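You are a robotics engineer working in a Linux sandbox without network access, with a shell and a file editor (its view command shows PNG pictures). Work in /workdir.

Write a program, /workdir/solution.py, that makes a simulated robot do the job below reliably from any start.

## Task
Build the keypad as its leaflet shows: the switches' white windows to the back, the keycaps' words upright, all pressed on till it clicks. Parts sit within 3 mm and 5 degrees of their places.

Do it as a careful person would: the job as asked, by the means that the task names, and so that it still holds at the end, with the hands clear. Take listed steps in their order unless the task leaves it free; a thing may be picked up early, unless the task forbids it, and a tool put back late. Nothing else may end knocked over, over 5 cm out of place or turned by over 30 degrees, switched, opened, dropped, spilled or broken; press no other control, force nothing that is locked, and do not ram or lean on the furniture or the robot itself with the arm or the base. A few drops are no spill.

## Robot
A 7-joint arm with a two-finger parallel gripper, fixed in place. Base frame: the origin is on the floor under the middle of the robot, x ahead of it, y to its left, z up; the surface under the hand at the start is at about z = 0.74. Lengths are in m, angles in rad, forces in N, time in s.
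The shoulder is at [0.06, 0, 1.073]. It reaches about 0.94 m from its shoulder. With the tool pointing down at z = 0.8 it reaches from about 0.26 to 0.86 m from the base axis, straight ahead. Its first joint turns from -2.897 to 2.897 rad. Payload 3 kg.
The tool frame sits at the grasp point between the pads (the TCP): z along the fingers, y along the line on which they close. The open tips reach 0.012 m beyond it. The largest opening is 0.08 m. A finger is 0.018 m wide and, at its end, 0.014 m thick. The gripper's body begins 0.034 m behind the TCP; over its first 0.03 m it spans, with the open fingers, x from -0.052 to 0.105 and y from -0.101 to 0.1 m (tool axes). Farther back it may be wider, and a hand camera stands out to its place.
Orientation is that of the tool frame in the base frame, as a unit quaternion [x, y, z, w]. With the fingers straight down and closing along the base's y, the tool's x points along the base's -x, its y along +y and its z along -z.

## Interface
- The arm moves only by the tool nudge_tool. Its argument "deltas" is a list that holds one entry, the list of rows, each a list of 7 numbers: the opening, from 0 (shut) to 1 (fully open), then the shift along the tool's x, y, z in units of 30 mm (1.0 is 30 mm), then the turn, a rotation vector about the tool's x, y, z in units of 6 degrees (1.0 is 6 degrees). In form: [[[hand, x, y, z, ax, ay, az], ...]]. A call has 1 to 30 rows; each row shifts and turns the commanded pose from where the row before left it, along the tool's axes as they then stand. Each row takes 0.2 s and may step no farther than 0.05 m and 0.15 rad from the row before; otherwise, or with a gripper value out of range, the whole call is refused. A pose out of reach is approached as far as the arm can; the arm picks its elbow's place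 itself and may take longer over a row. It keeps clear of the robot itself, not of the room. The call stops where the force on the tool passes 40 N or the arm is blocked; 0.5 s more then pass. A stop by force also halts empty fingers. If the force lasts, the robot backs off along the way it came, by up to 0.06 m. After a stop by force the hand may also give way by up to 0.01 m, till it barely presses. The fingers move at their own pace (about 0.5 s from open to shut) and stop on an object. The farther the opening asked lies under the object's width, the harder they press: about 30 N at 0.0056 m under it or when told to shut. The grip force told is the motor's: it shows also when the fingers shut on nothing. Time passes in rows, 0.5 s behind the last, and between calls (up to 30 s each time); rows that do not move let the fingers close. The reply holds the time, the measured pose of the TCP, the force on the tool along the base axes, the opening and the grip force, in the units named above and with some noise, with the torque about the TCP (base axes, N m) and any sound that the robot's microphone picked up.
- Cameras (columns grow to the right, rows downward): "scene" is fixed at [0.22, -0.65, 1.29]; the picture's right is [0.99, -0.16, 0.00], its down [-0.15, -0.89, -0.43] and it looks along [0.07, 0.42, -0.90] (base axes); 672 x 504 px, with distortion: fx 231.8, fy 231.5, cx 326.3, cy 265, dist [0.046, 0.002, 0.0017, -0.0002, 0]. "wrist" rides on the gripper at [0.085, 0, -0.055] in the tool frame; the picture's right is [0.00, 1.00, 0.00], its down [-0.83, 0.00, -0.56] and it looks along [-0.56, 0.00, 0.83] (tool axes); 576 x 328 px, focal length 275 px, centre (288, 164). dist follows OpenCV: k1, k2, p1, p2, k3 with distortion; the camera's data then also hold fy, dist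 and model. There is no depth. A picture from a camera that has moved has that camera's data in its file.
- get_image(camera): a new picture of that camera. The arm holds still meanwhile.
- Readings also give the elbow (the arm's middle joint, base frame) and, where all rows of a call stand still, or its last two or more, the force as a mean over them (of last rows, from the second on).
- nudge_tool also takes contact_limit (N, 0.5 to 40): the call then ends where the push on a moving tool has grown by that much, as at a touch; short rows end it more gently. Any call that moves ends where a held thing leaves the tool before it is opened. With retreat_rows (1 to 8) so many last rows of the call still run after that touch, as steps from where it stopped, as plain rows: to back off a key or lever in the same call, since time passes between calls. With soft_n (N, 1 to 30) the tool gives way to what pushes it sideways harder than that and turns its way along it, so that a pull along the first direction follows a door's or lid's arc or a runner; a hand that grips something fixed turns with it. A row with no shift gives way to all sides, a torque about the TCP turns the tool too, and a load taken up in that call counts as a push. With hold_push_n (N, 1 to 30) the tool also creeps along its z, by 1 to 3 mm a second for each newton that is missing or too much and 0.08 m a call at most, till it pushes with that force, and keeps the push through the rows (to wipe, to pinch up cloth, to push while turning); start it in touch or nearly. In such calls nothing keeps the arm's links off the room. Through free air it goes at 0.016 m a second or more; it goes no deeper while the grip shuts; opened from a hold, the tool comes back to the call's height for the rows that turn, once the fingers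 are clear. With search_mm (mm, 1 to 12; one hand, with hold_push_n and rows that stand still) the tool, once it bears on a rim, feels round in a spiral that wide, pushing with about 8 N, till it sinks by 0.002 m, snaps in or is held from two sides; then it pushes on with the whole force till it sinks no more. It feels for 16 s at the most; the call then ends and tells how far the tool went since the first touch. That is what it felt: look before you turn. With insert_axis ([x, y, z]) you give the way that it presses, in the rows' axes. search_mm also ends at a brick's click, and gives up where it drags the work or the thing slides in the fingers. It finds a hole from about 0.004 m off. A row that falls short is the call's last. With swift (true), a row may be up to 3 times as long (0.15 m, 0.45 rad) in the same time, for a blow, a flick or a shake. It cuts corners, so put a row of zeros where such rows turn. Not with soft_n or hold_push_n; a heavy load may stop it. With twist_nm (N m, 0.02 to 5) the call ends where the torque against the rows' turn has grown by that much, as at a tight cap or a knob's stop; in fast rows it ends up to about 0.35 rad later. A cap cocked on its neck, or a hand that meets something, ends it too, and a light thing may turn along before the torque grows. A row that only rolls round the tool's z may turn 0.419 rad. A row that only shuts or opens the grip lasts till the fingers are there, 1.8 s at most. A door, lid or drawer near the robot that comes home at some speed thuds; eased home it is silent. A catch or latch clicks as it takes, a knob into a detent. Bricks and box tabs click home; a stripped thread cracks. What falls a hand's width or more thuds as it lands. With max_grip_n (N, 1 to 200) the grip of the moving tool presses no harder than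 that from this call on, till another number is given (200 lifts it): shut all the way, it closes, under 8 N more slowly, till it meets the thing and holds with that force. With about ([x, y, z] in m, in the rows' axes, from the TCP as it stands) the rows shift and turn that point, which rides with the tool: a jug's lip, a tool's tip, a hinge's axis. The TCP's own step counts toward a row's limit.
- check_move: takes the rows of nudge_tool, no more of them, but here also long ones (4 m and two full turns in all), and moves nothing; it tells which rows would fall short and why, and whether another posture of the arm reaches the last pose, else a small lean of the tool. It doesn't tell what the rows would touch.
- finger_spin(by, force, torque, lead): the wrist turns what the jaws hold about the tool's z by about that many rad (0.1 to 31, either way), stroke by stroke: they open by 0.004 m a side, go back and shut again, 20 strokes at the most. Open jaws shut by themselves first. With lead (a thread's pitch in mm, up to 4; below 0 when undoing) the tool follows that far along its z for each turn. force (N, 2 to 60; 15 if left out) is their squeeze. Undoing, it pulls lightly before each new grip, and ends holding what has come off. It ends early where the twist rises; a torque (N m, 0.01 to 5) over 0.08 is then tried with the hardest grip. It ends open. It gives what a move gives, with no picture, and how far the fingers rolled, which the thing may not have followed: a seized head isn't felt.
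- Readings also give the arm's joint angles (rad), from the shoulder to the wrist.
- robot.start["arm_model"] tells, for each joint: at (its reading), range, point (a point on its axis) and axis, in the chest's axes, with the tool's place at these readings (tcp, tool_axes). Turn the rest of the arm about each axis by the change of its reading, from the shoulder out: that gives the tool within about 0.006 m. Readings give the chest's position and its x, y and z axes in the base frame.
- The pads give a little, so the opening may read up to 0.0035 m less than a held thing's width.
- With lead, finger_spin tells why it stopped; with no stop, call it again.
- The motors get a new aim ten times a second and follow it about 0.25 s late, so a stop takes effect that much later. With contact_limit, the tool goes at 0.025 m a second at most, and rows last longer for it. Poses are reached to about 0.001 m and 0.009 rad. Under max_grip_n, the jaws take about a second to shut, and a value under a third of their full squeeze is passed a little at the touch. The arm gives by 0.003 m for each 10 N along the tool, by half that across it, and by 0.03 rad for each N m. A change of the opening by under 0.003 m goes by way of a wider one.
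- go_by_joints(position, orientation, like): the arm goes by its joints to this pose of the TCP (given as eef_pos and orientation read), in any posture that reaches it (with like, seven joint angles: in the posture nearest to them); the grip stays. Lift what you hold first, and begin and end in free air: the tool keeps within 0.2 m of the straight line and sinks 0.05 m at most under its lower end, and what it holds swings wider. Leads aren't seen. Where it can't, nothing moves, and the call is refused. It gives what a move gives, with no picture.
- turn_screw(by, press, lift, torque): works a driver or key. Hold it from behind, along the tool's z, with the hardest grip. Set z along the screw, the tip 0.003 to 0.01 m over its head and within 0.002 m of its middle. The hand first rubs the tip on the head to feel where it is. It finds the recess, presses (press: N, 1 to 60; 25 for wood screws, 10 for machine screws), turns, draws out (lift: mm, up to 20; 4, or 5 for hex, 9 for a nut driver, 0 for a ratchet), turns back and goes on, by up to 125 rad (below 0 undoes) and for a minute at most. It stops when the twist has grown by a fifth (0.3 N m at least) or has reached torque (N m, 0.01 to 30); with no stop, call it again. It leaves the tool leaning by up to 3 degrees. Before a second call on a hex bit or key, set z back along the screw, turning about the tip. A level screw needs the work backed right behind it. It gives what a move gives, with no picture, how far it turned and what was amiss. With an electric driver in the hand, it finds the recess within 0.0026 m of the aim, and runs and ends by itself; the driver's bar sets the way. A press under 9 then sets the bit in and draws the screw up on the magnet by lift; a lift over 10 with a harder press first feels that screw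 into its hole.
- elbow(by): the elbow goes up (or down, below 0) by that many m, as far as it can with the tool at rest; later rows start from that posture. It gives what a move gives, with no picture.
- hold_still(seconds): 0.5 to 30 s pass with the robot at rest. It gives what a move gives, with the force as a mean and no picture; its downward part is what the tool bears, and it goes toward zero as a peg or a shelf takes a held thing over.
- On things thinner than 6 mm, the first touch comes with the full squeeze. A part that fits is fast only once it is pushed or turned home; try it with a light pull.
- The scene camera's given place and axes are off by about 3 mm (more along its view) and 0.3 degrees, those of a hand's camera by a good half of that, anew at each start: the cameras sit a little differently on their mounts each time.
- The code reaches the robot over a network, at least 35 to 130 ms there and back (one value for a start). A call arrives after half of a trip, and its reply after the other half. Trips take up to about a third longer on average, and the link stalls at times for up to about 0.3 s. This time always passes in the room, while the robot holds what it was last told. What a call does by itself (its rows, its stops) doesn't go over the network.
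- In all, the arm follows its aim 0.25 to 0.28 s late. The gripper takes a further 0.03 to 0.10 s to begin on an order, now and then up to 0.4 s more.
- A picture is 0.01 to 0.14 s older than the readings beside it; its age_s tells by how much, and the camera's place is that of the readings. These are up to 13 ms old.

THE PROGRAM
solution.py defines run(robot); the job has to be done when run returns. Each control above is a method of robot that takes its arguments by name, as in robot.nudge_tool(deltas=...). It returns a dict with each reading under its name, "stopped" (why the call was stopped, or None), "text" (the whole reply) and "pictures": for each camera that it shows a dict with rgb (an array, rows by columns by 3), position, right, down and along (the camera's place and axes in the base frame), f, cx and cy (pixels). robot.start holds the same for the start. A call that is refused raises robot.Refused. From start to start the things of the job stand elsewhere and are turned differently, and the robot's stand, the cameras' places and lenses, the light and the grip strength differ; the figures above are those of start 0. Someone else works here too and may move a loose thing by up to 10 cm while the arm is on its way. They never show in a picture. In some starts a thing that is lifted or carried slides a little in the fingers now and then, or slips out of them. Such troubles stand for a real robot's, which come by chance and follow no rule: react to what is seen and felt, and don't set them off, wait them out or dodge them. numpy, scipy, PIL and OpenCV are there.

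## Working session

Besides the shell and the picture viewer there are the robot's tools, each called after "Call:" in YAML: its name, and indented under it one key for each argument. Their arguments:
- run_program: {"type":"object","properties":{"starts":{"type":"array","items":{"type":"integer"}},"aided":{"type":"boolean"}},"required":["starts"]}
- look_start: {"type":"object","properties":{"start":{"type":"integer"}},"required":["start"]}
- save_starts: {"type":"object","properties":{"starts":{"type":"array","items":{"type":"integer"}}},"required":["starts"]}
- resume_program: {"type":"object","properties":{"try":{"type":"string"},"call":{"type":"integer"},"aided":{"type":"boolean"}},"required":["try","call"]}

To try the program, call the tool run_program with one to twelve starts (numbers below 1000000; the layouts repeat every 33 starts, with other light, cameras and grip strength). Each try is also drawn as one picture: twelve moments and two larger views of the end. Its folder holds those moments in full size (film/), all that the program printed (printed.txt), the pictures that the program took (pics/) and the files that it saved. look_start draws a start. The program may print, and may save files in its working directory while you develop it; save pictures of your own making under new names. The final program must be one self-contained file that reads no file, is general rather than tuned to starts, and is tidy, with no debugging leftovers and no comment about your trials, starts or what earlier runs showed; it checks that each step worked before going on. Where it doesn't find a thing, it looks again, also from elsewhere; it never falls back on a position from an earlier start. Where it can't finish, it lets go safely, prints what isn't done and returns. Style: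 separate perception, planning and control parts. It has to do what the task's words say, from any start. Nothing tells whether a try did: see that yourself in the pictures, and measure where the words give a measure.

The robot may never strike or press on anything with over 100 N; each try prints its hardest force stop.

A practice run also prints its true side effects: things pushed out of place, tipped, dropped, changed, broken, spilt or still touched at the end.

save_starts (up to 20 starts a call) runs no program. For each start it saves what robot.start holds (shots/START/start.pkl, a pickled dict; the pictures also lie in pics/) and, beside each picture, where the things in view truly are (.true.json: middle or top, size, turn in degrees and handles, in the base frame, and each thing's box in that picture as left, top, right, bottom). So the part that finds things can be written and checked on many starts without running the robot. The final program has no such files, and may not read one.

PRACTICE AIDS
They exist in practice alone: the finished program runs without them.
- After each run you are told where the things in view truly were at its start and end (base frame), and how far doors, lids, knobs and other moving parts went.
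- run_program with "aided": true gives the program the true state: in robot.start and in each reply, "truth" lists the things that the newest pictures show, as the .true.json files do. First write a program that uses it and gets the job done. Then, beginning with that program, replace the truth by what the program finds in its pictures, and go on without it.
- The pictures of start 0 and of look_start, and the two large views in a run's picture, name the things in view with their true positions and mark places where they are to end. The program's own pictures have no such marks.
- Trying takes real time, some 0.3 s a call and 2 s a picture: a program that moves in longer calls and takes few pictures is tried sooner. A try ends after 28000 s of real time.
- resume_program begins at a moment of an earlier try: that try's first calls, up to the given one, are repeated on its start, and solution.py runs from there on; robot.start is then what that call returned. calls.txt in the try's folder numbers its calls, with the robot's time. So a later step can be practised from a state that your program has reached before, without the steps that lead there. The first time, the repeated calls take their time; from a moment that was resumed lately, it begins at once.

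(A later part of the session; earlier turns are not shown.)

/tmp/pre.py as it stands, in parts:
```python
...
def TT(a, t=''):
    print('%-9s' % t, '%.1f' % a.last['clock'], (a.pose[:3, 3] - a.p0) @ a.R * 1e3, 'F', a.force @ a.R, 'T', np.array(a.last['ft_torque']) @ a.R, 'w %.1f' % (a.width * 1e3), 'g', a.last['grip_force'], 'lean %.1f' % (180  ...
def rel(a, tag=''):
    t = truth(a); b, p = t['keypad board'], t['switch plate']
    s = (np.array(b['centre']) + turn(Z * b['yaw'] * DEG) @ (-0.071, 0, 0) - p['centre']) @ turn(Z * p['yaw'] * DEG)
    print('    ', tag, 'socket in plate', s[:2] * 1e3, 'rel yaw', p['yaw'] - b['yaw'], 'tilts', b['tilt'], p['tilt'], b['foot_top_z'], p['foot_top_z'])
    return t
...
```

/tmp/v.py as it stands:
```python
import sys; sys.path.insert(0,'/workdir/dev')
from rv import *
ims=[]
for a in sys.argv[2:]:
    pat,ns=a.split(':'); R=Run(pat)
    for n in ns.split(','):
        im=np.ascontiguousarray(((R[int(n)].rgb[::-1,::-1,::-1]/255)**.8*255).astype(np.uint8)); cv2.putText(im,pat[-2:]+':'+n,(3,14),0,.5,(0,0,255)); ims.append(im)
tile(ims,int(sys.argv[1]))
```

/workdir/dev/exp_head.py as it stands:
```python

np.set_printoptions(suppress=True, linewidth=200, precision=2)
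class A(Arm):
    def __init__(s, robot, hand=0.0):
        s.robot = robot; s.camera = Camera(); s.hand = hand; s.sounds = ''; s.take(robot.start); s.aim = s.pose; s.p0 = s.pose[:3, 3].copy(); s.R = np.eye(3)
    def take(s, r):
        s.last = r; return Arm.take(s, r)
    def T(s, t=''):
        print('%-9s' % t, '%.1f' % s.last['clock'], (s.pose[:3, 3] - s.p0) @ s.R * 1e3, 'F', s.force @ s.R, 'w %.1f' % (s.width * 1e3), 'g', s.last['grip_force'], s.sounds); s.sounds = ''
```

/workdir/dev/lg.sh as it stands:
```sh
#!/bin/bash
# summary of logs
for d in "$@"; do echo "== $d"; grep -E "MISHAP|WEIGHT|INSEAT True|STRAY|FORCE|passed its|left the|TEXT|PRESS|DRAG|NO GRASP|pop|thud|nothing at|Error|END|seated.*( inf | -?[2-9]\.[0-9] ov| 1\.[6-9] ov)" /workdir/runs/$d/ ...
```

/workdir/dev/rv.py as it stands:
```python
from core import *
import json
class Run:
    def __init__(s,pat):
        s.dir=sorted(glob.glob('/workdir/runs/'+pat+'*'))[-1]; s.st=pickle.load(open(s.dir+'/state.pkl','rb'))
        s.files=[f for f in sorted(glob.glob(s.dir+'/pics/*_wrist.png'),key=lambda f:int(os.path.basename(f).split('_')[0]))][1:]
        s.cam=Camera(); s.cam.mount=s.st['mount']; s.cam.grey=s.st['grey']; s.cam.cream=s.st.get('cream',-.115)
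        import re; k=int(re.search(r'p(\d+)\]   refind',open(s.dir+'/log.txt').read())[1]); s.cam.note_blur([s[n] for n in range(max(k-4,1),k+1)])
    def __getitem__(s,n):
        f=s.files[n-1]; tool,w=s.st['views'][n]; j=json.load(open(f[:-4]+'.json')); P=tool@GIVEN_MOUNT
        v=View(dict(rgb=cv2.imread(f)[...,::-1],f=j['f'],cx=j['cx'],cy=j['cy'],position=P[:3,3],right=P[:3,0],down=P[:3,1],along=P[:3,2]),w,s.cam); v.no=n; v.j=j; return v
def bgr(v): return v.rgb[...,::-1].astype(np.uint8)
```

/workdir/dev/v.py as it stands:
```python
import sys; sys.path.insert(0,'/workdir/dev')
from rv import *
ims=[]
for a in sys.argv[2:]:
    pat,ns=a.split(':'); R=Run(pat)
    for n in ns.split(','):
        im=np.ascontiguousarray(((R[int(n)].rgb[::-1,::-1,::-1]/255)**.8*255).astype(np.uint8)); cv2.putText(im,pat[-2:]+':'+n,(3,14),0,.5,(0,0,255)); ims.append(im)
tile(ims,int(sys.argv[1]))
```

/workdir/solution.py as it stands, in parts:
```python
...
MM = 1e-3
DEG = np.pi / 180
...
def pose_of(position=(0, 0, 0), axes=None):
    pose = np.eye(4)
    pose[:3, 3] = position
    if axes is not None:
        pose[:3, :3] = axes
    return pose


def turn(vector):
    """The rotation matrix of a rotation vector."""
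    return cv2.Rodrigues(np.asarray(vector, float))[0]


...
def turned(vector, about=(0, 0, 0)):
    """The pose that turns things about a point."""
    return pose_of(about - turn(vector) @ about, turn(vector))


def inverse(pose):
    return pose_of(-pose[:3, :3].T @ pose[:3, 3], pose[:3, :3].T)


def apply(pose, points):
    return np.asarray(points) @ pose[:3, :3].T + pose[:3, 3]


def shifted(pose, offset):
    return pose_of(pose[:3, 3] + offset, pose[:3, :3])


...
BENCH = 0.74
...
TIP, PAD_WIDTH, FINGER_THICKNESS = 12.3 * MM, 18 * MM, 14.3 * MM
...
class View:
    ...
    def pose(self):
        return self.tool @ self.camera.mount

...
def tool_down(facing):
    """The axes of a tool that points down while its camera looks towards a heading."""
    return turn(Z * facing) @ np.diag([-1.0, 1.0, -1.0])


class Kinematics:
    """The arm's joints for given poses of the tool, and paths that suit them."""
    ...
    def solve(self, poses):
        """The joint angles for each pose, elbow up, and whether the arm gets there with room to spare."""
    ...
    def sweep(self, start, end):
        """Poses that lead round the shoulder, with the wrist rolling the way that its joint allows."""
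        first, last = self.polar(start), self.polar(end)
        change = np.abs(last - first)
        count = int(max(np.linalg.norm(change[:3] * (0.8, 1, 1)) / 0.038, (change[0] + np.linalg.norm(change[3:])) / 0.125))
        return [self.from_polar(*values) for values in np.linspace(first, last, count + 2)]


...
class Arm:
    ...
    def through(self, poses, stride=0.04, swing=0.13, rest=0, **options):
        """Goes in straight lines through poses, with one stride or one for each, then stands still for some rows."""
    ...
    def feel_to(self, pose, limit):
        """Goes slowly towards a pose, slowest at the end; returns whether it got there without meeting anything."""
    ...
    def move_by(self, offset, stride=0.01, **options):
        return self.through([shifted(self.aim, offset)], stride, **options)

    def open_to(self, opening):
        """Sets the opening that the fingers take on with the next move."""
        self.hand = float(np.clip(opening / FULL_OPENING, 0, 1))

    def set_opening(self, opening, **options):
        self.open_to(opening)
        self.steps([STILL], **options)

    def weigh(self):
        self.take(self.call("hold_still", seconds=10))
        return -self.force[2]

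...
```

Call:
resume_program:
  try: "065_start90"
  call: 57
  aided: true

```text
start 90: the program ran to its end; ended at 334 s after 46 calls; force stops 12, the hardest at 44 N; side effects: kp board is still touched; picture: runs/087_start90/film.png
truly, at the start (base frame, m): keypad board middle [0.387, -0.602, 0.765], turned 125.0 degrees; switch plate middle [0.399, -0.681, 0.755], turned -134.0 degrees; key switch middle [0.372, -0.519, 0.748], turned 28.0 degrees; red keycap middle [0.039, -0.568, 0.745], turned 1.0 degrees; key switch middle [0.316, -0.399, 0.748], turned -45.0 degrees; green keycap middle [0.237, -0.832, 0.745], turned 174.0 degrees; key switch middle [0.504, -0.336, 0.749], turned 166.0 degrees; yellow keycap middle [0.259, -0.714, 0.749], turned -175.0 degrees; key switch middle [0.309, -0.351, 0.749], turned 90.0 degrees; blue keycap middle [0.148, -0.689, 0.751], turned -86.0 degrees; key switch middle [0.242, -0.39, 0.749], turned -55.0 degrees; white keycap middle [0.077, -0.62, 0.745], turned 136.0 degrees; key switch middle [0.598, -0.536, 0.749], turned -135.0 degrees; purple keycap middle [0.206, -0.473, 0.745], turned -2.0 degrees; key switch middle [0.245, -0.441, 0.749], turned 63.0 degrees; orange keycap middle [0.521, -0.602, 0.745], turned -47.0 degrees
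truly, at the end (base frame, m): keypad board middle [0.308, -0.258, 0.754], turned -153.0 degrees; switch plate middle [0.388, -0.257, 0.742], turned -52.0 degrees; key switch middle [0.372, -0.519, 0.748], turned 28.0 degrees; red keycap middle [0.039, -0.568, 0.745], turned 1.0 degrees; key switch middle [0.316, -0.399, 0.748], turned -45.0 degrees; green keycap middle [0.237, -0.832, 0.745], turned 174.0 degrees; key switch middle [0.504, -0.336, 0.749], turned 166.0 degrees; yellow keycap middle [0.259, -0.714, 0.749], turned -175.0 degrees; key switch middle [0.309, -0.351, 0.749], turned 90.0 degrees; blue keycap middle [0.148, -0.689, 0.751], turned -86.0 degrees; key switch middle [0.242, -0.39, 0.749], turned -55.0 degrees; white keycap middle [0.077, -0.62, 0.745], turned 136.0 degrees; key switch middle [0.598, -0.536, 0.749], turned -135.0 degrees; purple keycap middle [0.206, -0.473, 0.745], turned -2.0 degrees; key switch middle [0.245, -0.441, 0.749], turned 63.0 degrees; orange keycap middle [0.521, -0.602, 0.745], turned -47.0 degrees
      socket in plate [-35.16   6.04] rel yaw 101.0 tilts 3 4 [0.737, 0.768] [0.74, 0.749]
at        150.4 [-62.98   0.91  12.5 ] F [ 0.89 -0.05  1.  ] T [ 0.01 -0.03 -0.01] w 0.1 g 15.4 lean 0.1  stopped in row 3: the force on the tool 
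push      153.9 [-62.48   0.97  12.  ] F [ 2.46 -5.04 28.26] T [-0.05 -0.1   0.  ] w 0.1 g 16.2 lean 0.4  
pull      175.2 [-61.43   1.4   12.  ] F [-5.41 -7.96 31.  ] T [-0.21 -0.08 -0.14] w 0.4 g 0.4 lean 0.9  
      socket in plate [-34.93   7.25] rel yaw 101.0 tilts 0 0 [0.742, 0.767] [0.74, 0.745]
pull      197.8 [-59.08   3.28  13.  ] F [ 0.43 -0.25  0.  ] T [ 0.    0.07 -0.01] w 0.1 g 0.1 lean 0.5  stopped in row 21: the force on the tool
      socket in plate [-35.58   6.48] rel yaw 101.0 tilts 1 1 [0.74, 0.767] [0.74, 0.746]
pull      220.7 [-56.28   5.13  12.4 ] F [-3.31 -5.13 31.9 ] T [-0.22 -0.13 -0.11] w 0.1 g 0.2 lean 1.3  
      socket in plate [-35.13   6.88] rel yaw 102.0 tilts 0 0 [0.742, 0.767] [0.74, 0.745]
pull      241.5 [-54.1    6.29  13.  ] F [-0.31  0.06  1.1 ] T [ 0.01 -0.04  0.  ] w 0.1 g 0.9 lean 1.6  stopped in row 21: the force on the tool
      socket in plate [-35.71   6.65] rel yaw 101.0 tilts 0 0 [0.742, 0.767] [0.74, 0.745]
pull      262.6 [-53.17   6.91  12.3 ] F [-5.31 -9.4  28.2 ] T [-0.27 -0.12 -0.13] w 0.4 g 0.2 lean 1.5  
      socket in plate [-35.88   8.06] rel yaw 101.0 tilts 0 0 [0.742, 0.767] [0.74, 0.745]
pull      286.5 [-51.89   8.13  12.2 ] F [-3.58 -7.4  32.3 ] T [-0.27 -0.18 -0.05] w 0.5 g 1.2 lean 1.6  
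      socket in plate [-35.4    6.41] rel yaw 101.0 tilts 0 0 [0.742, 0.767] [0.74, 0.745]
pull      313.0 [-47.8    9.81  12.5 ] F [-11.92  -8.24  31.2 ] T [-0.32 -0.08 -0.16] w 0.7 g 0.9 lean 2.2  
      socket in plate [-35.82   6.03] rel yaw 100.0 tilts 0 0 [0.742, 0.767] [0.74, 0.745]
pull      333.7 [-44.61  12.13  12.5 ] F [-7.76 -5.45 28.5 ] T [-0.2  -0.1  -0.12] w 0.4 g 0.9 lean 2.0  
      socket in plate [-34.92   6.04] rel yaw 101.0 tilts 0 0 [0.742, 0.767] [0.74, 0.745]
```

```bash
cd /workdir && head -30 runs/087_start90/printed.txt
```

```text
      socket in plate [-35.16   6.04] rel yaw 101.0 tilts 3 4 [0.737, 0.768] [0.74, 0.749]
at        150.4 [-62.98   0.91  12.5 ] F [ 0.89 -0.05  1.  ] T [ 0.01 -0.03 -0.01] w 0.1 g 15.4 lean 0.1  stopped in row 3: the force on the tool 
push      153.9 [-62.48   0.97  12.  ] F [ 2.46 -5.04 28.26] T [-0.05 -0.1   0.  ] w 0.1 g 16.2 lean 0.4  
pull      175.2 [-61.43   1.4   12.  ] F [-5.41 -7.96 31.  ] T [-0.21 -0.08 -0.14] w 0.4 g 0.4 lean 0.9  
      socket in plate [-34.93   7.25] rel yaw 101.0 tilts 0 0 [0.742, 0.767] [0.74, 0.745]
pull      197.8 [-59.08   3.28  13.  ] F [ 0.43 -0.25  0.  ] T [ 0.    0.07 -0.01] w 0.1 g 0.1 lean 0.5  stopped in row 21: the force on the tool
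      socket in plate [-35.58   6.48] rel yaw 101.0 tilts 1 1 [0.74, 0.767] [0.74, 0.746]
pull      220.7 [-56.28   5.13  12.4 ] F [-3.31 -5.13 31.9 ] T [-0.22 -0.13 -0.11] w 0.1 g 0.2 lean 1.3  
      socket in plate [-35.13   6.88] rel yaw 102.0 tilts 0 0 [0.742, 0.767] [0.74, 0.745]
pull      241.5 [-54.1    6.29  13.  ] F [-0.31  0.06  1.1 ] T [ 0.01 -0.04  0.  ] w 0.1 g 0.9 lean 1.6  stopped in row 21: the force on the tool
      socket in plate [-35.71   6.65] rel yaw 101.0 tilts 0 0 [0.742, 0.767] [0.74, 0.745]
pull      262.6 [-53.17   6.91  12.3 ] F [-5.31 -9.4  28.2 ] T [-0.27 -0.12 -0.13] w 0.4 g 0.2 lean 1.5  
      socket in plate [-35.88   8.06] rel yaw 101.0 tilts 0 0 [0.742, 0.767] [0.74, 0.745]
pull      286.5 [-51.89   8.13  12.2 ] F [-3.58 -7.4  32.3 ] T [-0.27 -0.18 -0.05] w 0.5 g 1.2 lean 1.6  
      socket in plate [-35.4    6.41] rel yaw 101.0 tilts 0 0 [0.742, 0.767] [0.74, 0.745]
pull      313.0 [-47.8    9.81  12.5 ] F [-11.92  -8.24  31.2 ] T [-0.32 -0.08 -0.16] w 0.7 g 0.9 lean 2.2  
      socket in plate [-35.82   6.03] rel yaw 100.0 tilts 0 0 [0.742, 0.767] [0.74, 0.745]
pull      333.7 [-44.61  12.13  12.5 ] F [-7.76 -5.45 28.5 ] T [-0.2  -0.1  -0.12] w 0.4 g 0.9 lean 2.0  
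      socket in plate [-34.92   6.04] rel yaw 101.0 tilts 0 0 [0.742, 0.767] [0.74, 0.745]
```

```bash
cd /workdir && ls runs | grep -E 'start(30|63|96|31|64|97|15|48|81)$' | tr '\n' ' '; for r in $(ls runs | grep -E '^06.*start(96|97|81)$'); do W=150 dev/lg.sh $r | grep -v stopped | head -32; done
```

```text
039_start81 053_start96 053_start97 
```

```bash
cd /workdir && cat src/55_scout.py src/42_place.py
```

```text
@dataclass
class Sighting:
    kind: Kind
    fit: Fit
    views: list


class Scout:
    """Takes the camera round to find the keypad and the parts."""

    SURVEY = [(0.17, -0.26, 15), (-0.04, -0.26, 15), (-0.24, -0.24, 15), (-0.24, -0.02, 0), (-0.04, -0.02, 0), (0.17, -0.02, 0)]
    AROUND_KEYPAD = [(90, 10, 0.17, 25), (0, 34, 0.15, 0), (90, 40, 0.13, 0), (180, 34, 0.15, 0), (180, 10, 0.17, 25)]
    AT_KEYPAD = [(90, 38, 0.125, 0), (90, 8, 0.15, 20), (90, 22, 0.135, 0)]

    def __init__(self, arm):
        self.arm, self.kinematics = arm, arm.kinematics
        self.place = None
        self.overview, self.close_ups, self.leads = [], [], {}
        self.latest = self.tidy = None        # the keypad's pose and views of it: the newest, and those of the last finished step
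        self.other_ways = itertools.cycle([(0.1, -0.08, 60), (-0.12, 0.05, 120), (0, 0.05, 90)])

    def look_from(self, pose):
        self.arm.straighten(self.place.airspace())
        self.arm.open_to(FULL_OPENING)
        self.arm.travel(self.place.airspace(), pose)
        return self.arm.picture()

    def look_at(self, target, facing, slant, height, pitch=0.0):
        """A view of a target from as near to a facing (against the keypad's x) as the arm manages; all angles in degrees."""
        facings = heading(self.place.keypad[:3, 0]) + (facing + np.array([0, 15, -15, 30, -30, 50, -50, 75, -75])) * DEG
        poses = np.array([viewpoint(target, facing, slant * DEG, height, pitch * DEG) for facing in facings])
        good = self.kinematics.solve(poses)[1] & (self.place.airspace().gaps(poses, hand_points(FULL_OPENING)) > 0)
        return [self.look_from(poses[good.argmax()])] if good.any() else []

    def seek_keypad(self, shape):
        """Looks down on the bench from high above till the keypad shows; goes gently, as there may be walls."""
        middle, best = bench_bearing(self.arm.picture("scene"), self.kinematics.shoulder), Fit(np.eye(4))
        for distance, height in ((0.42, 1.02), (0.34, 1.02), (0.52, 1.06)):
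            for bearing in middle + np.array([0, -20, 20, -40]) * DEG:
                target = self.kinematics.from_polar(bearing, distance, height, 0, 0, 0)
                self.arm.through(self.kinematics.sweep(self.arm.pose, target), rest=3, contact_limit=6)
                fit = find_base(self.arm.picture(), shape)
                if fit.score > best.score and np.hypot(*fit.pose[:2, 3]) < 0.85:
                    best = fit
                if best.score > 0.62:
                    return best.pose
            if best.score > 0.5:
                return best.pose
        raise Mishap("the keypad's base is not to be seen")

    def look_over(self, right=0.0, back=0.0, facing=90):
        """Takes a new overview of the bench."""
        self.overview = [view for x, y, pitch in self.SURVEY
                         for view in self.look_at(apply(self.place.frame, (x + right, y + back, 0)), facing, 0, 0.29, pitch)]
        self.leads = {}

    def look_at_keypad(self, specs):
        return [view for spec in specs for view in self.look_at(self.place.keypad[:3, 3], *spec)]

    def get_bearings(self):
        """Finds the base, calibrates the camera on it and surveys the bench."""
        camera = self.arm.camera
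        camera.mount = GIVEN_MOUNT
        self.place = Workplace(self.seek_keypad(BASE))
        views = self.look_at_keypad(self.AROUND_KEYPAD)
        if not views:
            raise Mishap("the base is out of reach")
        camera.note_blur(views)
        fit = refind(BASE, self.place.keypad, views, np.repeat([2 * MM, 3e-3], 3))
        if fit.score < 0.55:
            raise Mishap("the base does not show where it was seen")
        place = self.place = Workplace(fit.pose)
        self.look_over()
        camera.note_colours(self.overview[:3], self.overview[-3:])
        place.note_floor(self.overview, place.bounds, 0)
        place.note_tall(find_leaflet(self.overview[3:], place.frame))
        self.take_stock()
        self.tidy = self.latest

    def take_stock(self):
        """Checks where the keypad is, and marks what is known in the newest views."""
        place = self.place
        views = self.look_at_keypad(self.AT_KEYPAD[:2])
        if not self.follow_keypad(views, place.done):
            self.regain_keypad(views)
            views = self.look_at_keypad(self.AT_KEYPAD[:2])
        for view in self.overview:
            view.ignored = view.covered(place.fixtures)
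        self.latest, self.close_ups = (place.keypad, views), []
        if self.tidy:
            for view, earlier in zip(views, self.tidy[1]):
                view.ignored = ~changes(view, place.keypad, earlier, self.tidy[0])
                self.close_ups.append(view)

    def survey(self, *way):
        self.look_over(*way)
        self.take_stock()
        self.place.note_floor(self.overview, self.place.bounds, 0)

    def note_progress(self):
        self.place.done += 1
        if not STEPS[self.place.done - 1].kind.small:
            with suppress(Mishap):
                self.survey()
        self.tidy, self.close_ups = self.latest, []

    def follow_keypad(self, views, count, least_change=0.0, hiding=()):
        """Brings the pose of the keypad, so many steps on, up to date; returns whether the views show it."""
        place = self.place
        if not views:
            return False
        fit = fit_shape(keypad_shape(count), place.keypad, views, (6, 4, 3, 2, 1.5), ON_LEVEL, hiding=hiding)
        change = np.linalg.norm(step_between(place.keypad, fit.pose)[[0, 1, 5]] * (1, 1, 0.07))
        shown = fit.score > 0.3 + 0.1 * ramp(change, 0.7 * MM, 2 * MM)
        if shown and change > least_change:
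            place.keypad = fit.pose
        return shown

    def regain_keypad(self, views):
        """Finds the keypad again if it has been moved; if it is only covered, its pose stays."""
        place, shape = self.place, keypad_shape(self.place.done)
        rough = [fit for fit in (find_base(view, shape) for view in views + self.overview)
                 if fit.score > 0.3 and np.linalg.norm(fit.pose[:3, 3] - place.keypad[:3, 3]) < 0.2]
        for pose in [fit.pose for fit in sorted(rough, key=lambda fit: -fit.score)[:3]] + [place.keypad]:
            views = self.look_at(pose[:3, 3], *self.AT_KEYPAD[2])
            fit = refind(shape, pose, views) if views else Fit(pose)
            if fit.score > 0.48:
                place.keypad = fit.pose
                return

    def inspect(self, steps, count):
        """Looks at the keypad, so many steps on, from more sides if in doubt; returns how far some steps' parts are from home."""
        views, rises = [], np.full(len(steps), np.inf)
        for specs in (self.AT_KEYPAD[:2], self.AT_KEYPAD[2:]):
            views += self.look_at_keypad(specs)
            if self.follow_keypad(views, count):
                rises = np.array([rise_of(step, self.place.keypad, count, views) for step in steps])
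                if (rises < SEAT_PLAY).all():
                    break
        self.latest = self.place.keypad, views
        return rises

    def shows_in_seat(self, step):
        """Whether the last survey showed the next step's part standing in its seat, turned the right way."""
        fit = self.close_ups and fit_at_seat(step, self.place.keypad, self.place.done + 1, self.close_ups)
        return bool(fit) and conviction(step.kind, fit, self.close_ups) > 0.6

    def leads_for(self, kind):
        """The places, likeliest first, at which the last survey showed something like a part of this kind."""
        if kind not in self.leads:
            grid = level_grid(self.place.frame, (-0.56, 0.4), (-0.34, 0.4), kind.radius / 5)
            found = spots(kind, self.overview, grid, np.array([6, 11, 16]) * MM)
            leads = [spot for strength, spot in found if strength > 0.1 and not self.place.is_walled(spot)]
            leads.sort(key=lambda spot: (self.place.is_aside(spot), kind.small and self.place.is_outlying(spot)))
            self.leads[kind] = leads[:sum(step.kind is kind for step in STEPS) + 4]
        return self.leads[kind]

    def examine(self, kind, lead, least_belief, close_ups=()):
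        """Looks closely at a place from several sides, adding to close-ups of the keypad; a sighting if such a part lies there."""
        place, views, reach = self.place, list(close_ups), (3.5 if kind.small else 2.6) * kind.radius
        for last in (False, False, False, True)[bool(views):]:
            pose = plan_view(self.kinematics, place.airspace(), lead, kind.small, [heading(-view.tool[:3, 0]) for view in views])
            if pose is None:
                return None
            view = self.look_from(pose)
            view.ignored = view.covered(place.fixtures) & ~view.covered([(kind.envelope, pose_of(lead))] if close_ups else [])
            views.append(view)
            grid = level_grid(pose_of((*lead[:2], BENCH)), (-reach, reach), (-reach, reach), kind.radius / 10)
            rises = lead[2] - BENCH + (np.arange(-12, 13, 2) * MM if len(views) > 1 else np.zeros(1))
            near = [(strength - 0.1 * np.hypot(*(spot - lead)[:2]) / kind.radius, spot)
                    for strength, spot in spots(kind, views, grid, np.maximum(rises, 4 * MM))]
            if not near:
                return None
            lead = max(near, key=lambda pair: pair[0])[1]
            if len(views) > 1:
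                fit = locate(kind, views, lead, place.fixtures[:1])
                belief = -1 if place.is_fitted(fit.pose) else conviction(kind, fit, views)
                if belief > 1 or belief > least_belief and last and not place.is_aside(lead):
                    place.note_floor(views, fit.pose[:3, 3], kind.radius + 0.06, [(kind.shape, fit.pose)])
                    return Sighting(kind, fit, views)
                if belief < 0:
                    return None
        return None

    def find_stray(self, kind, least_belief):
        """A sighting of a part that has come to lie on or by the keypad since the last step was done."""
        views, self.close_ups = self.close_ups, []
        grid = level_grid(pose_of((*self.place.keypad[:2, 3], BENCH), self.place.keypad[:3, :3]), (-0.12, 0.12), (-0.07, 0.07), kind.radius / 10)
        sightings = (self.examine(kind, lead, least_belief, views) for _, lead in spots(kind, views, grid, np.arange(6, 58, 3) * MM)[:2])
        return next(filter(None, sightings), None)

    def find(self, kind):
        """Follows the leads, and surveys the bench from elsewhere when they run out."""
        for again, least_belief in enumerate((0.6, 0.5, 0.35)):
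            if again:
                self.survey(*next(self.other_ways))
            sighting, leads = self.find_stray(kind, least_belief), self.leads_for(kind)
            while leads and not sighting:
                sighting = self.examine(kind, leads.pop(0), least_belief)
            if sighting:
                return sighting
        raise Mishap(f"no {kind.name} is to be seen")

    def expect(self, kind, place):
        self.leads_for(kind).insert(0, place)


class Workplace:
    """What is known of the bench: the keypad and its progress, the floor round it and what stands tall."""

    TRAVEL_LEVEL = BENCH + 55 * MM

    def __init__(self, keypad):
        self.keypad, self.done = keypad, 0
        self.frame = pose_of((*keypad[:2, 3], BENCH), keypad[:3, :3])
        self.bounds = apply(self.frame, [(-0.7, -0.36, 0), (0.6, 0.5, 0)])
        self.floor = Relief(self.frame, BENCH + CLUTTER_HEIGHT)
        self.tall = Relief(self.frame, BENCH)
        self.leaflet = None

    @property
    def fixtures(self):
        return [(keypad_shape(self.done), self.keypad)] + [(LEAFLET, self.leaflet)] * (self.leaflet is not None)

    def seat(self, step):
        return self.keypad @ step.seat

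    def is_fitted(self, pose):
        """Whether a pose is that of a small part already put in."""
        return any(step.kind.small and np.linalg.norm((self.seat(step) - pose)[:3, 3]) < 6 * MM for step in STEPS[:self.done])

    def is_walled(self, point):
        """Whether a point is over the leaflet or over something else that stands tall."""
        return self.tall.under(point) > BENCH + LOW_CLUTTER + 1 * MM

    def is_outlying(self, point):
        """Whether a point may be beyond the edge of the bench."""
        return self.tall.under(point) > BENCH + LOW_CLUTTER / 2

    def is_aside(self, point):
        """Whether a point is so far to the right that what lies there may belong to the next workplace."""
        return apply(inverse(self.frame), point)[0] > 0.3

    def note_floor(self, views, points, margin, without=()):
        """Brings the floor round some points up to date."""
        slices, places = self.floor.window(points, margin)
        heights = floor_heights(views, places, [*without, self.fixtures[0]])
        self.floor.heights[slices] = np.where(np.isnan(heights), self.floor.heights[slices], heights)

    def note_tall(self, leaflet):
        """Keeps the hand off the leaflet, off whatever stands in line with it, and off walls beside the bench."""
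        self.leaflet = leaflet
        slices, places = self.floor.window(apply(self.frame, [(-1, -1, 0), (1, 1, 0)]), 0)
        covered = self.floor.heights > BENCH + 1 * MM
        wide = cv2.morphologyEx(np.uint8(covered), cv2.MORPH_OPEN, np.ones((70, 70))) > 0
        behind = apply(inverse(leaflet), places)[..., 1]
        regions = ndimage.label(wide)[0]
        self.tall.heights[wide] = BENCH + np.maximum(behind * LEAFLET_SLOPE, LOW_CLUTTER * (regions == regions[0, 0]))[wide]
        shown = np.flatnonzero((self.floor.heights < BENCH + 1 * MM).sum(1) > 30)
        self.tall.heights[:shown[0]] = self.tall.heights[shown[-1]:] = BENCH + 1
        self.tall.add(LEAFLET, leaflet, 1 * MM)

    def obstacles(self, clutter=CLUTTER_HEIGHT):
        """The relief of everything, with things of unknown height taken to be so high."""
        floor = np.where(self.floor.heights > BENCH + CLUTTER_HEIGHT - 1 * MM, BENCH + clutter, self.floor.heights)
        return self.tall.copy(floor).add(*self.fixtures[0])

    def airspace(self):
        return self.tall.copy(self.TRAVEL_LEVEL)
```

```bash
cd /workdir && for r in 053_start96 053_start97 039_start81; do W=130 dev/lg.sh $r | grep -v stopped | head -26; done; cd dev; python v.py 3 053_start96:16,17,18,19,20,21
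```

```text
== 053_start96
[  41   93s p18]   WEIGHT 0.64
[  64  162s p21]   WEIGHT 0.70
[  85  226s p24]   WEIGHT 0.75
[ 105  288s p27]   WEIGHT 0.78
[ 127  353s p30]   WEIGHT 0.66
[ 148  414s p33]   WEIGHT 0.67
[ 166  462s p36] MISHAP the fingers met something beside the board [0.0788, 0.4897, 0.7574] w 0.065
[ 198  534s p47]   WEIGHT 0.70
[ 219  598s p50]   WEIGHT 0.75
[ 240  652s p53]   WEIGHT 0.72
[ 260  710s p56]   WEIGHT 0.74
[ 282  776s p59]   WEIGHT 0.69
[ 300  832s p62]   WEIGHT 0.75
[ 318  886s p65]   WEIGHT 0.68
[ 340  945s p68]   WEIGHT 0.75
[ 347  964s p68] MISHAP the board does not come to lie right [0.1361, 0.3538, 0.7985] w 0.0133
[ 379 1042s p79]   WEIGHT 0.78
[ 397 1097s p82]   WEIGHT 0.79
[ 419 1153s p85]   WEIGHT 0.34
[ 865 1968s p175]   nothing at [692.72 316.66 756.  ]
[ 870 1988s p177]   nothing at [807.51 391.25 756.  ]
[1070 2362s p214]   nothing at [599.09 136.79 756.  ]
[1166 2544s p231] END real 1791
search 2 picks 40 surveys 5 joints 5
== 053_start97
[  42   89s p17]   WEIGHT 0.64
[  65  152s p20]   WEIGHT 0.75
[  82  193s p23] MISHAP the fingers met something beside the board [0.3023, 0.3042, 0.7601] w 0.0646
[ 113  254s p34] MISHAP the fingers do not hold the board as they should [0.2973, 0.2983, 0.7604] w 0.0
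[ 143  326s p45]   WEIGHT 0.32
[ 158  371s p48]   WEIGHT 0.42
[ 476  931s p118]   nothing at [457.11 478.95 755.  ]
[ 476  931s p118]   STRAY lead [-120.   53.    3.] not found
[ 478  943s p119]   nothing at [510.98 399.85 746.  ]
[ 478  943s p119]   STRAY lead [-26.  35.  -6.] not found
[ 589 1179s p146]   nothing at [533.97 424.34 797.  ]
[ 589 1179s p146]   STRAY lead [-27.    69.    44.99] not found
[ 625 1260s p159]   STRAY lead [-90.   -70.     8.99] found
[ 687 1388s p171]   nothing at [689.05 382.23 756.  ]
[ 691 1400s p173]   nothing at [741.36 414.78 751.  ]
[ 783 1572s p191]   seated purple keycap 1.7 ov 0.97 kp [504.2 356.2 752. ] yaw -45.0 tilt 0.0
[ 866 1729s p206]   seated orange keycap 2.0 ov 0.93 kp [504.1 356.2 752. ] yaw -45.0 tilt 0.0
[ 970 1918s p227]   seated purple keycap 2.0 ov 0.95 kp [503.9 356.2 752. ] yaw -45.0 tilt 0.0
[ 973 1933s p228] END real 1484
search 0 picks 29 surveys 8 joints 5
== 039_start81
[  47  104s p18]   WEIGHT 0.69
[  67  167s p21]   WEIGHT 0.36
[ 327  627s p76] MISHAP the fingers met something beside the switch [0.7863, -0.1016, 0.7599] w 0.0255
[ 347  666s p85]   nothing at [ 544.22 -219.86  746.  ]
[ 347  666s p85]   STRAY lead [ 15. -16.  -6.] not found
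[ 405  785s p97] MISHAP the switch is no longer as it was seen [0.3724, -0.069, 0.7906] w 0.0231
[ 426  825s p106]   nothing at [ 544.35 -219.9   746.  ]
[ 426  825s p106]   STRAY lead [ 15. -16.  -6.] not found
[ 437  860s p109]    HEARD thud [0.3445, -0.4288, 0.8519]
[ 458  898s p118]   nothing at [ 543.15 -219.9   746.  ]
[ 458  898s p118]   STRAY lead [ 15.   -17.    -6.01] not found
[ 659 1300s p161]   nothing at [ 429.66 -432.97  756.  ]
[ 663 1313s p163]   nothing at [ 429.9  -332.97  756.  ]
[ 704 1392s p172]   NO GRASP
[ 704 1392s p172]   NO GRASP
[ 704 1392s p172]   DRAG
[ 896 1803s p209]   nothing at [ 378.11 -412.65  746.  ]
[ 976 1937s p223] END real 1656
search 0 picks 29 surveys 7 joints 7
```

View /tmp/a.png

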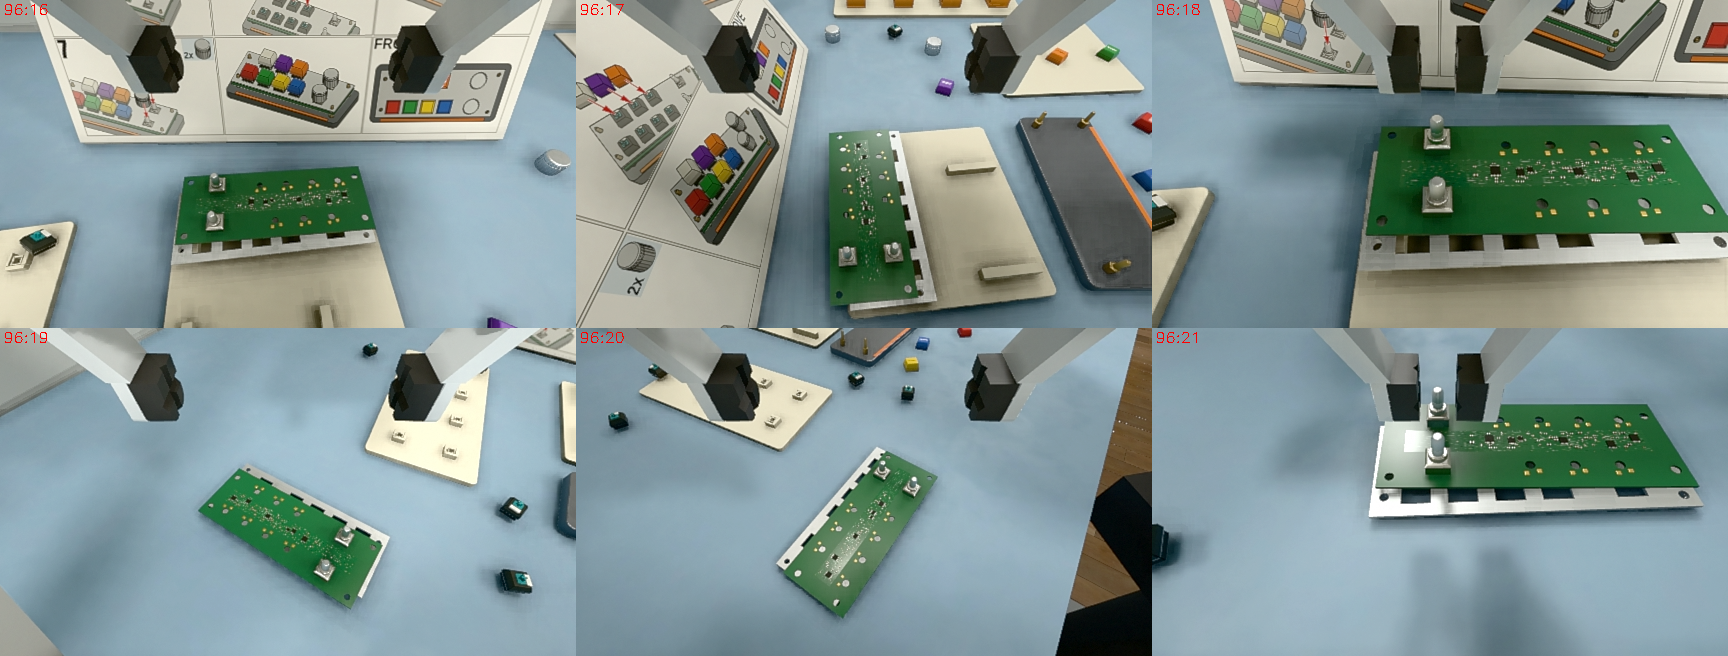

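```bash
cd /workdir/dev; python v.py 3 053_start96:24,33,47,56,65,68,79,82,85; grep -n -iE 'thud|click|snap' ../runs/053_start96/log.txt | head -5
```

```text
207:[ 497 1277s p100]    HEARD snap [0.4702, 0.3922, 0.7754]
241:[ 574 1435s p120]    HEARD snap [0.4263, 0.4138, 0.7792]
242:[ 574 1435s p120]    SEARCH [0.4263, 0.4138, 0.7792] [0.9, 0.6, 0.0] the tool went since the first touch: [-0.0017, 0.0007, -0.0047] | heard: snap | stopped in row 3: it sank and bears again, or is held from two sides; the commanded pose is now the measured one
257:[ 609 1493s p126]    HEARD snap [0.4575, 0.4278, 0.7806]
287:[ 677 1625s p138]    HEARD snap [0.4418, 0.3982, 0.7792]
```

View /tmp/a.png

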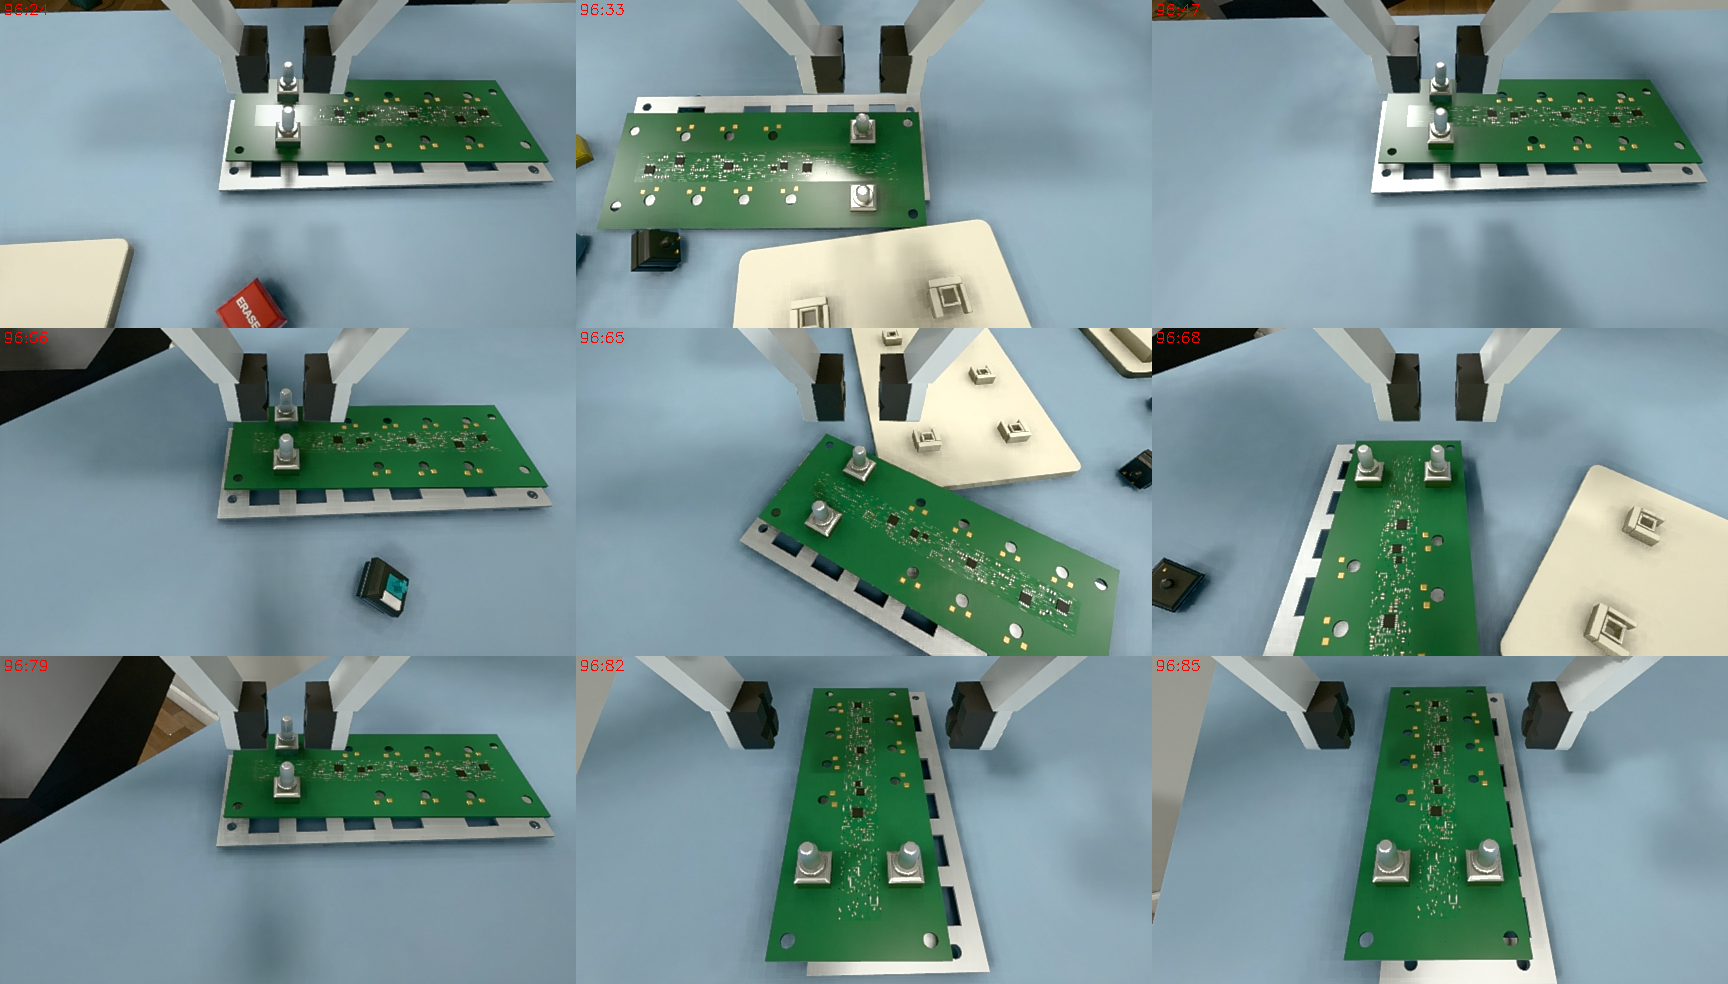

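```bash
cd /workdir && sed -n 40,62p runs/039_start79/calls.txt | tr '\n' ';'; W=150 dev/lg.sh 039_start79 | head -5; cat > /tmp/e.py <<'EOF'
def run(robot):
    a = A(robot, 1.0); kin = Kinematics(dict(robot.start, arm_model=_MODEL))
    print(a.pose[:3, 3], a.width)
    for x in (5, 25, 45):
        t = rel(a); b, p = t['keypad board'], t['switch plate']
        B = pose_of((*b['centre'][:2], BENCH), turn(Z * b['yaw'] * DEG)); a.R = B[:3, :3]; a.p0 = B[:3, 3]
        P = inverse(B) @ pose_of((*p['centre'][:2], BENCH), turn(Z * p['yaw'] * DEG))
        pts = apply(P, np.array([(u, v, 0) for u in np.linspace(-75, 75, 151) for v in np.linspace(-29, 29, 30)]) * MM)
        ys = np.r_[pts[np.abs(pts[:, 0] - x * MM) < 10 * MM, 1], -29 * MM, 29 * MM]; print(x, ys.min() * 1e3, ys.max() * 1e3)
        if np.ptp(ys) > 77 * MM or np.ptp(ys) < 60 * MM: continue
        tools = np.array([B @ pose_of((x * MM, (ys.min() + ys.max()) / 2, TIP + 1.2 * MM), tool_down(f)) for f in (0, np.pi)])
        tool = tools[kin.solve(tools)[1].argmax()]
        a.open_to(0.08); a.through(kin.sweep(a.pose, shifted(tool, 40 * MM * Z)), rest=1); a.through([shifted(tool, 8 * MM * Z)], 6 * MM, rest=2); a.feel_to(tool, 2); TT(a, 'at')
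        a.set_opening(0, max_grip_n=200); TT(a, 'shut')
        for k in range(4):
            a.take(robot.hold_still(seconds=10)); TT(a, 'hold'); rel(a)
        a.set_opening(0.08); a.move_by(40 * MM * Z, rest=1)
    rel(a)
EOF
cat src/*.py dev/exp_head.py /tmp/pre.py /tmp/e.py > solution.py
```

```text
40 78.6 s nudge_tool;41 80.2 s nudge_tool;42 90.7 s hold_still;43 97.3 s nudge_tool;44 99.9 s nudge_tool;45 102.0 s nudge_tool;46 102.7 s nudge_tool;47 109.3 s nudge_tool;48 110.6 s nudge_tool;49 111.6 s nudge_tool;50 113.1 s nudge_tool;51 119.0 s nudge_tool;52 119.0 s get_image;53 121.9 s go_by_joints;54 126.3 s nudge_tool;55 126.3 s get_image;56 137.4 s nudge_tool;57 137.4 s get_image;58 138.5 s nudge_tool;59 141.4 s nudge_tool;60 142.4 s nudge_tool;61 143.3 s nudge_tool;62 144.9 s nudge_tool;== 039_start79
[  42   91s p17]   WEIGHT 0.75
[  63  155s p20]   WEIGHT 0.67
[  82  210s p23]   WEIGHT 0.64
[ 106  272s p26]   WEIGHT 0.68
```

Call:
resume_program:
  try: "039_start79"
  call: 55
  aided: true

```text
start 79: the program ran to its end; ended at 240 s after 32 calls; force stops 0; side effects: none; picture: runs/088_start79/film.png
truly, at the start (base frame, m): keypad board middle [0.753, -0.159, 0.768], turned 116.0 degrees; switch plate middle [0.759, -0.204, 0.754], turned -90.0 degrees; key switch middle [0.681, -0.359, 0.755], turned 96.0 degrees; red keycap middle [0.747, -0.391, 0.745], turned 117.0 degrees; key switch middle [0.502, -0.096, 0.749], turned 105.0 degrees; green keycap middle [0.618, -0.399, 0.751], turned -33.0 degrees; key switch middle [0.442, -0.113, 0.749], turned 160.0 degrees; yellow keycap middle [0.45, -0.26, 0.745], turned -162.0 degrees; key switch middle [0.671, -0.083, 0.748], turned 33.0 degrees; blue keycap middle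 [0.528, -0.444, 0.75], turned -154.0 degrees; key switch middle [0.715, -0.031, 0.755], turned -93.0 degrees; white keycap middle [0.478, -0.159, 0.745], turned 89.0 degrees; key switch middle [0.647, 0.101, 0.749], turned 57.0 degrees; purple keycap middle [0.352, -0.367, 0.745], turned -172.0 degrees; key switch middle [0.6, 0.152, 0.749], turned 14.0 degrees; orange keycap middle [0.401, -0.227, 0.745], turned 110.0 degrees
truly, at the end (base frame, m): keypad board middle [0.394, 0.059, 0.756], turned -101.0 degrees; switch plate middle [0.424, 0.096, 0.742], turned 56.0 degrees; key switch middle [0.681, -0.359, 0.755], turned 96.0 degrees; red keycap middle [0.747, -0.391, 0.745], turned 117.0 degrees; key switch middle [0.502, -0.096, 0.749], turned 105.0 degrees; green keycap middle [0.618, -0.399, 0.751], turned -33.0 degrees; key switch middle [0.442, -0.113, 0.749], turned 160.0 degrees; yellow keycap middle [0.45, -0.26, 0.745], turned -162.0 degrees; key switch middle [0.671, -0.083, 0.748], turned 33.0 degrees; blue keycap middle [0.528, -0.444, 0.75], turned -154.0 degrees; white keycap middle [0.478, -0.159, 0.745], turned 89.0 degrees; purple keycap middle [0.352, -0.367, 0.745], turned -172.0 degrees; orange keycap middle [0.401, -0.227, 0.745], turned 110.0 degrees; knurled knob middle [0.482, -0.362, 0.748], turned -89.0 degrees; knurled knob middle [0.573, -0.392, 0.754], turned 136.0 degrees; switch rack middle [0.654, -0.005, 0.746], turned -90.0 degrees
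[0.39 0.06 0.9 ] 0.0798
      socket in plate [19.45 27.72] rel yaw 152.0 tilts 4 0 [0.739, 0.773] [0.74, 0.745]
5 -45.47035076104943 29.0
at        136.9 [ 4.72 -8.11 13.5 ] F [-0.29 -0.08 -0.6 ] T [ 0.01 -0.02  0.02] w 79.8 g 0.1 lean 0.2  
shut      138.4 [ 4.76 -9.35 13.  ] F [0.16 0.16 0.36] T [-0.03 -0.01  0.  ] w 71.4 g 36.2 lean 0.4  
hold      148.9 [ 4.86 -9.32 12.8 ] F [-0.11  0.05  0.01] T [-0.01  0.01  0.03] w 67.0 g 34.1 lean 0.3  
      socket in plate [18.47 28.16] rel yaw 156.0 tilts 5 1 [0.739, 0.774] [0.74, 0.746]
hold      159.5 [ 4.97 -8.98 13.3 ] F [-0.04  0.12  0.06] T [ 0.   -0.05  0.01] w 64.6 g 32.1 lean 0.3  
      socket in plate [18.29 26.85] rel yaw 159.0 tilts 5 1 [0.739, 0.775] [0.741, 0.747]
hold      170.1 [ 4.97 -8.98 13.1 ] F [ 0.   -0.01 -0.11] T [-0.06 -0.03  0.02] w 63.0 g 35.2 lean 0.3  
      socket in plate [18.81 27.36] rel yaw 160.0 tilts 5 1 [0.739, 0.774] [0.74, 0.747]
hold      180.7 [ 4.97 -8.98 13.1 ] F [ 0.05  0.04 -0.06] T [-0.03  0.01 -0.03] w 62.6 g 33.4 lean 0.3  
      socket in plate [18.01 27.68] rel yaw 160.0 tilts 5 1 [0.739, 0.774] [0.74, 0.747]
      socket in plate [18.01 27.68] rel yaw 160.0 tilts 4 0 [0.739, 0.772] [0.74, 0.745]
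25 -33.04939543074372 29.0
at        193.5 [25.18 -1.12 13.6 ] F [-0.1  -0.02 -0.5 ] T [ 0.01 -0.01 -0.01] w 79.7 g 0.1 lean 0.1  
shut      195.0 [24.9  -1.78 12.8 ] F [ 0.11  0.33 -0.06] T [0. 0. 0.] w 56.6 g 38.2 lean 0.2  
hold      205.5 [24.88 -1.68 12.8 ] F [-0.02 -0.1   0.07] T [-0.02 -0.04  0.  ] w 56.6 g 37.9 lean 0.2  
      socket in plate [18.08 29.91] rel yaw 159.0 tilts 6 1 [0.738, 0.776] [0.74, 0.747]
hold      216.1 [24.88 -1.68 12.8 ] F [0.06 0.   0.06] T [-0.01 -0.01  0.  ] w 56.6 g 37.6 lean 0.2  
      socket in plate [18.08 29.91] rel yaw 159.0 tilts 6 1 [0.738, 0.776] [0.74, 0.747]
hold      226.7 [24.88 -1.68 12.9 ] F [-0.  -0.1  0.1] T [-0.02 -0.04  0.01] w 56.5 g 38.1 lean 0.2  
      socket in plate [18.08 29.91] rel yaw 159.0 tilts 5 0 [0.739, 0.775] [0.741, 0.746]
hold      237.3 [24.88 -1.68 12.8 ] F [ 0.02 -0.03  0.03] T [-0.03 -0.04  0.01] w 56.4 g 37.5 lean 0.2  
      socket in plate [17.35 32.75] rel yaw 157.0 tilts 5 0 [0.739, 0.775] [0.74, 0.746]
      socket in plate [17.91 31.92] rel yaw 157.0 tilts 5 0 [0.738, 0.774] [0.74, 0.745]
45 -29.0 29.0
      socket in plate [17.91 31.92] rel yaw 157.0 tilts 5 0 [0.738, 0.774] [0.74, 0.745]
```

```bash
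cd /workdir && cat > /tmp/e.py <<'EOF'
def run(robot):
    a = A(robot, 0.85); kin = Kinematics(dict(robot.start, arm_model=_MODEL))
    for k in range(4):
        t = rel(a, 'wait'); robot.hold_still(seconds=30)
    t = rel(a); b, p = t['keypad board'], t['switch plate']
    B = pose_of((*b['centre'][:2], BENCH), turn(Z * b['yaw'] * DEG)); a.R = B[:3, :3]; a.p0 = B[:3, 3]
    tools = np.array([B @ pose_of((45 * MM, 0, TIP + 6 * MM), tool_down(f)) for f in (0, np.pi)])
    tool = tools[kin.solve(tools)[1].argmax()]
    a.through(kin.sweep(a.pose, shifted(tool, 40 * MM * Z)), rest=1); a.through([shifted(tool, 8 * MM * Z)], 6 * MM, rest=2); a.feel_to(tool, 2); TT(a, 'at')
    a.set_opening(0, max_grip_n=30); TT(a, 'shut'); rel(a)
    base = a.aim; pivot = apply(B, (-75 * MM, 0, 5 * MM))
    for k in range(6):
        levers = [turned(-B[:3, 1] * s * 28 * DEG, pivot) @ base for s in np.linspace(0, 1, 9)]
        a.through(levers, swing=0.04, rest=5); TT(a, 'up'); rel(a)
        a.through(levers[::-1], swing=0.04, rest=2); rel(a)
        a.move_by(25 * MM * Z, 6 * MM); w = a.weigh(); print('weight %.2f' % w)
        a.through([base], 6 * MM, rest=1)
        if w < 0.55: break
EOF
cat src/*.py dev/exp_head.py /tmp/pre.py /tmp/e.py > solution.py
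```

```text
(no output)
```

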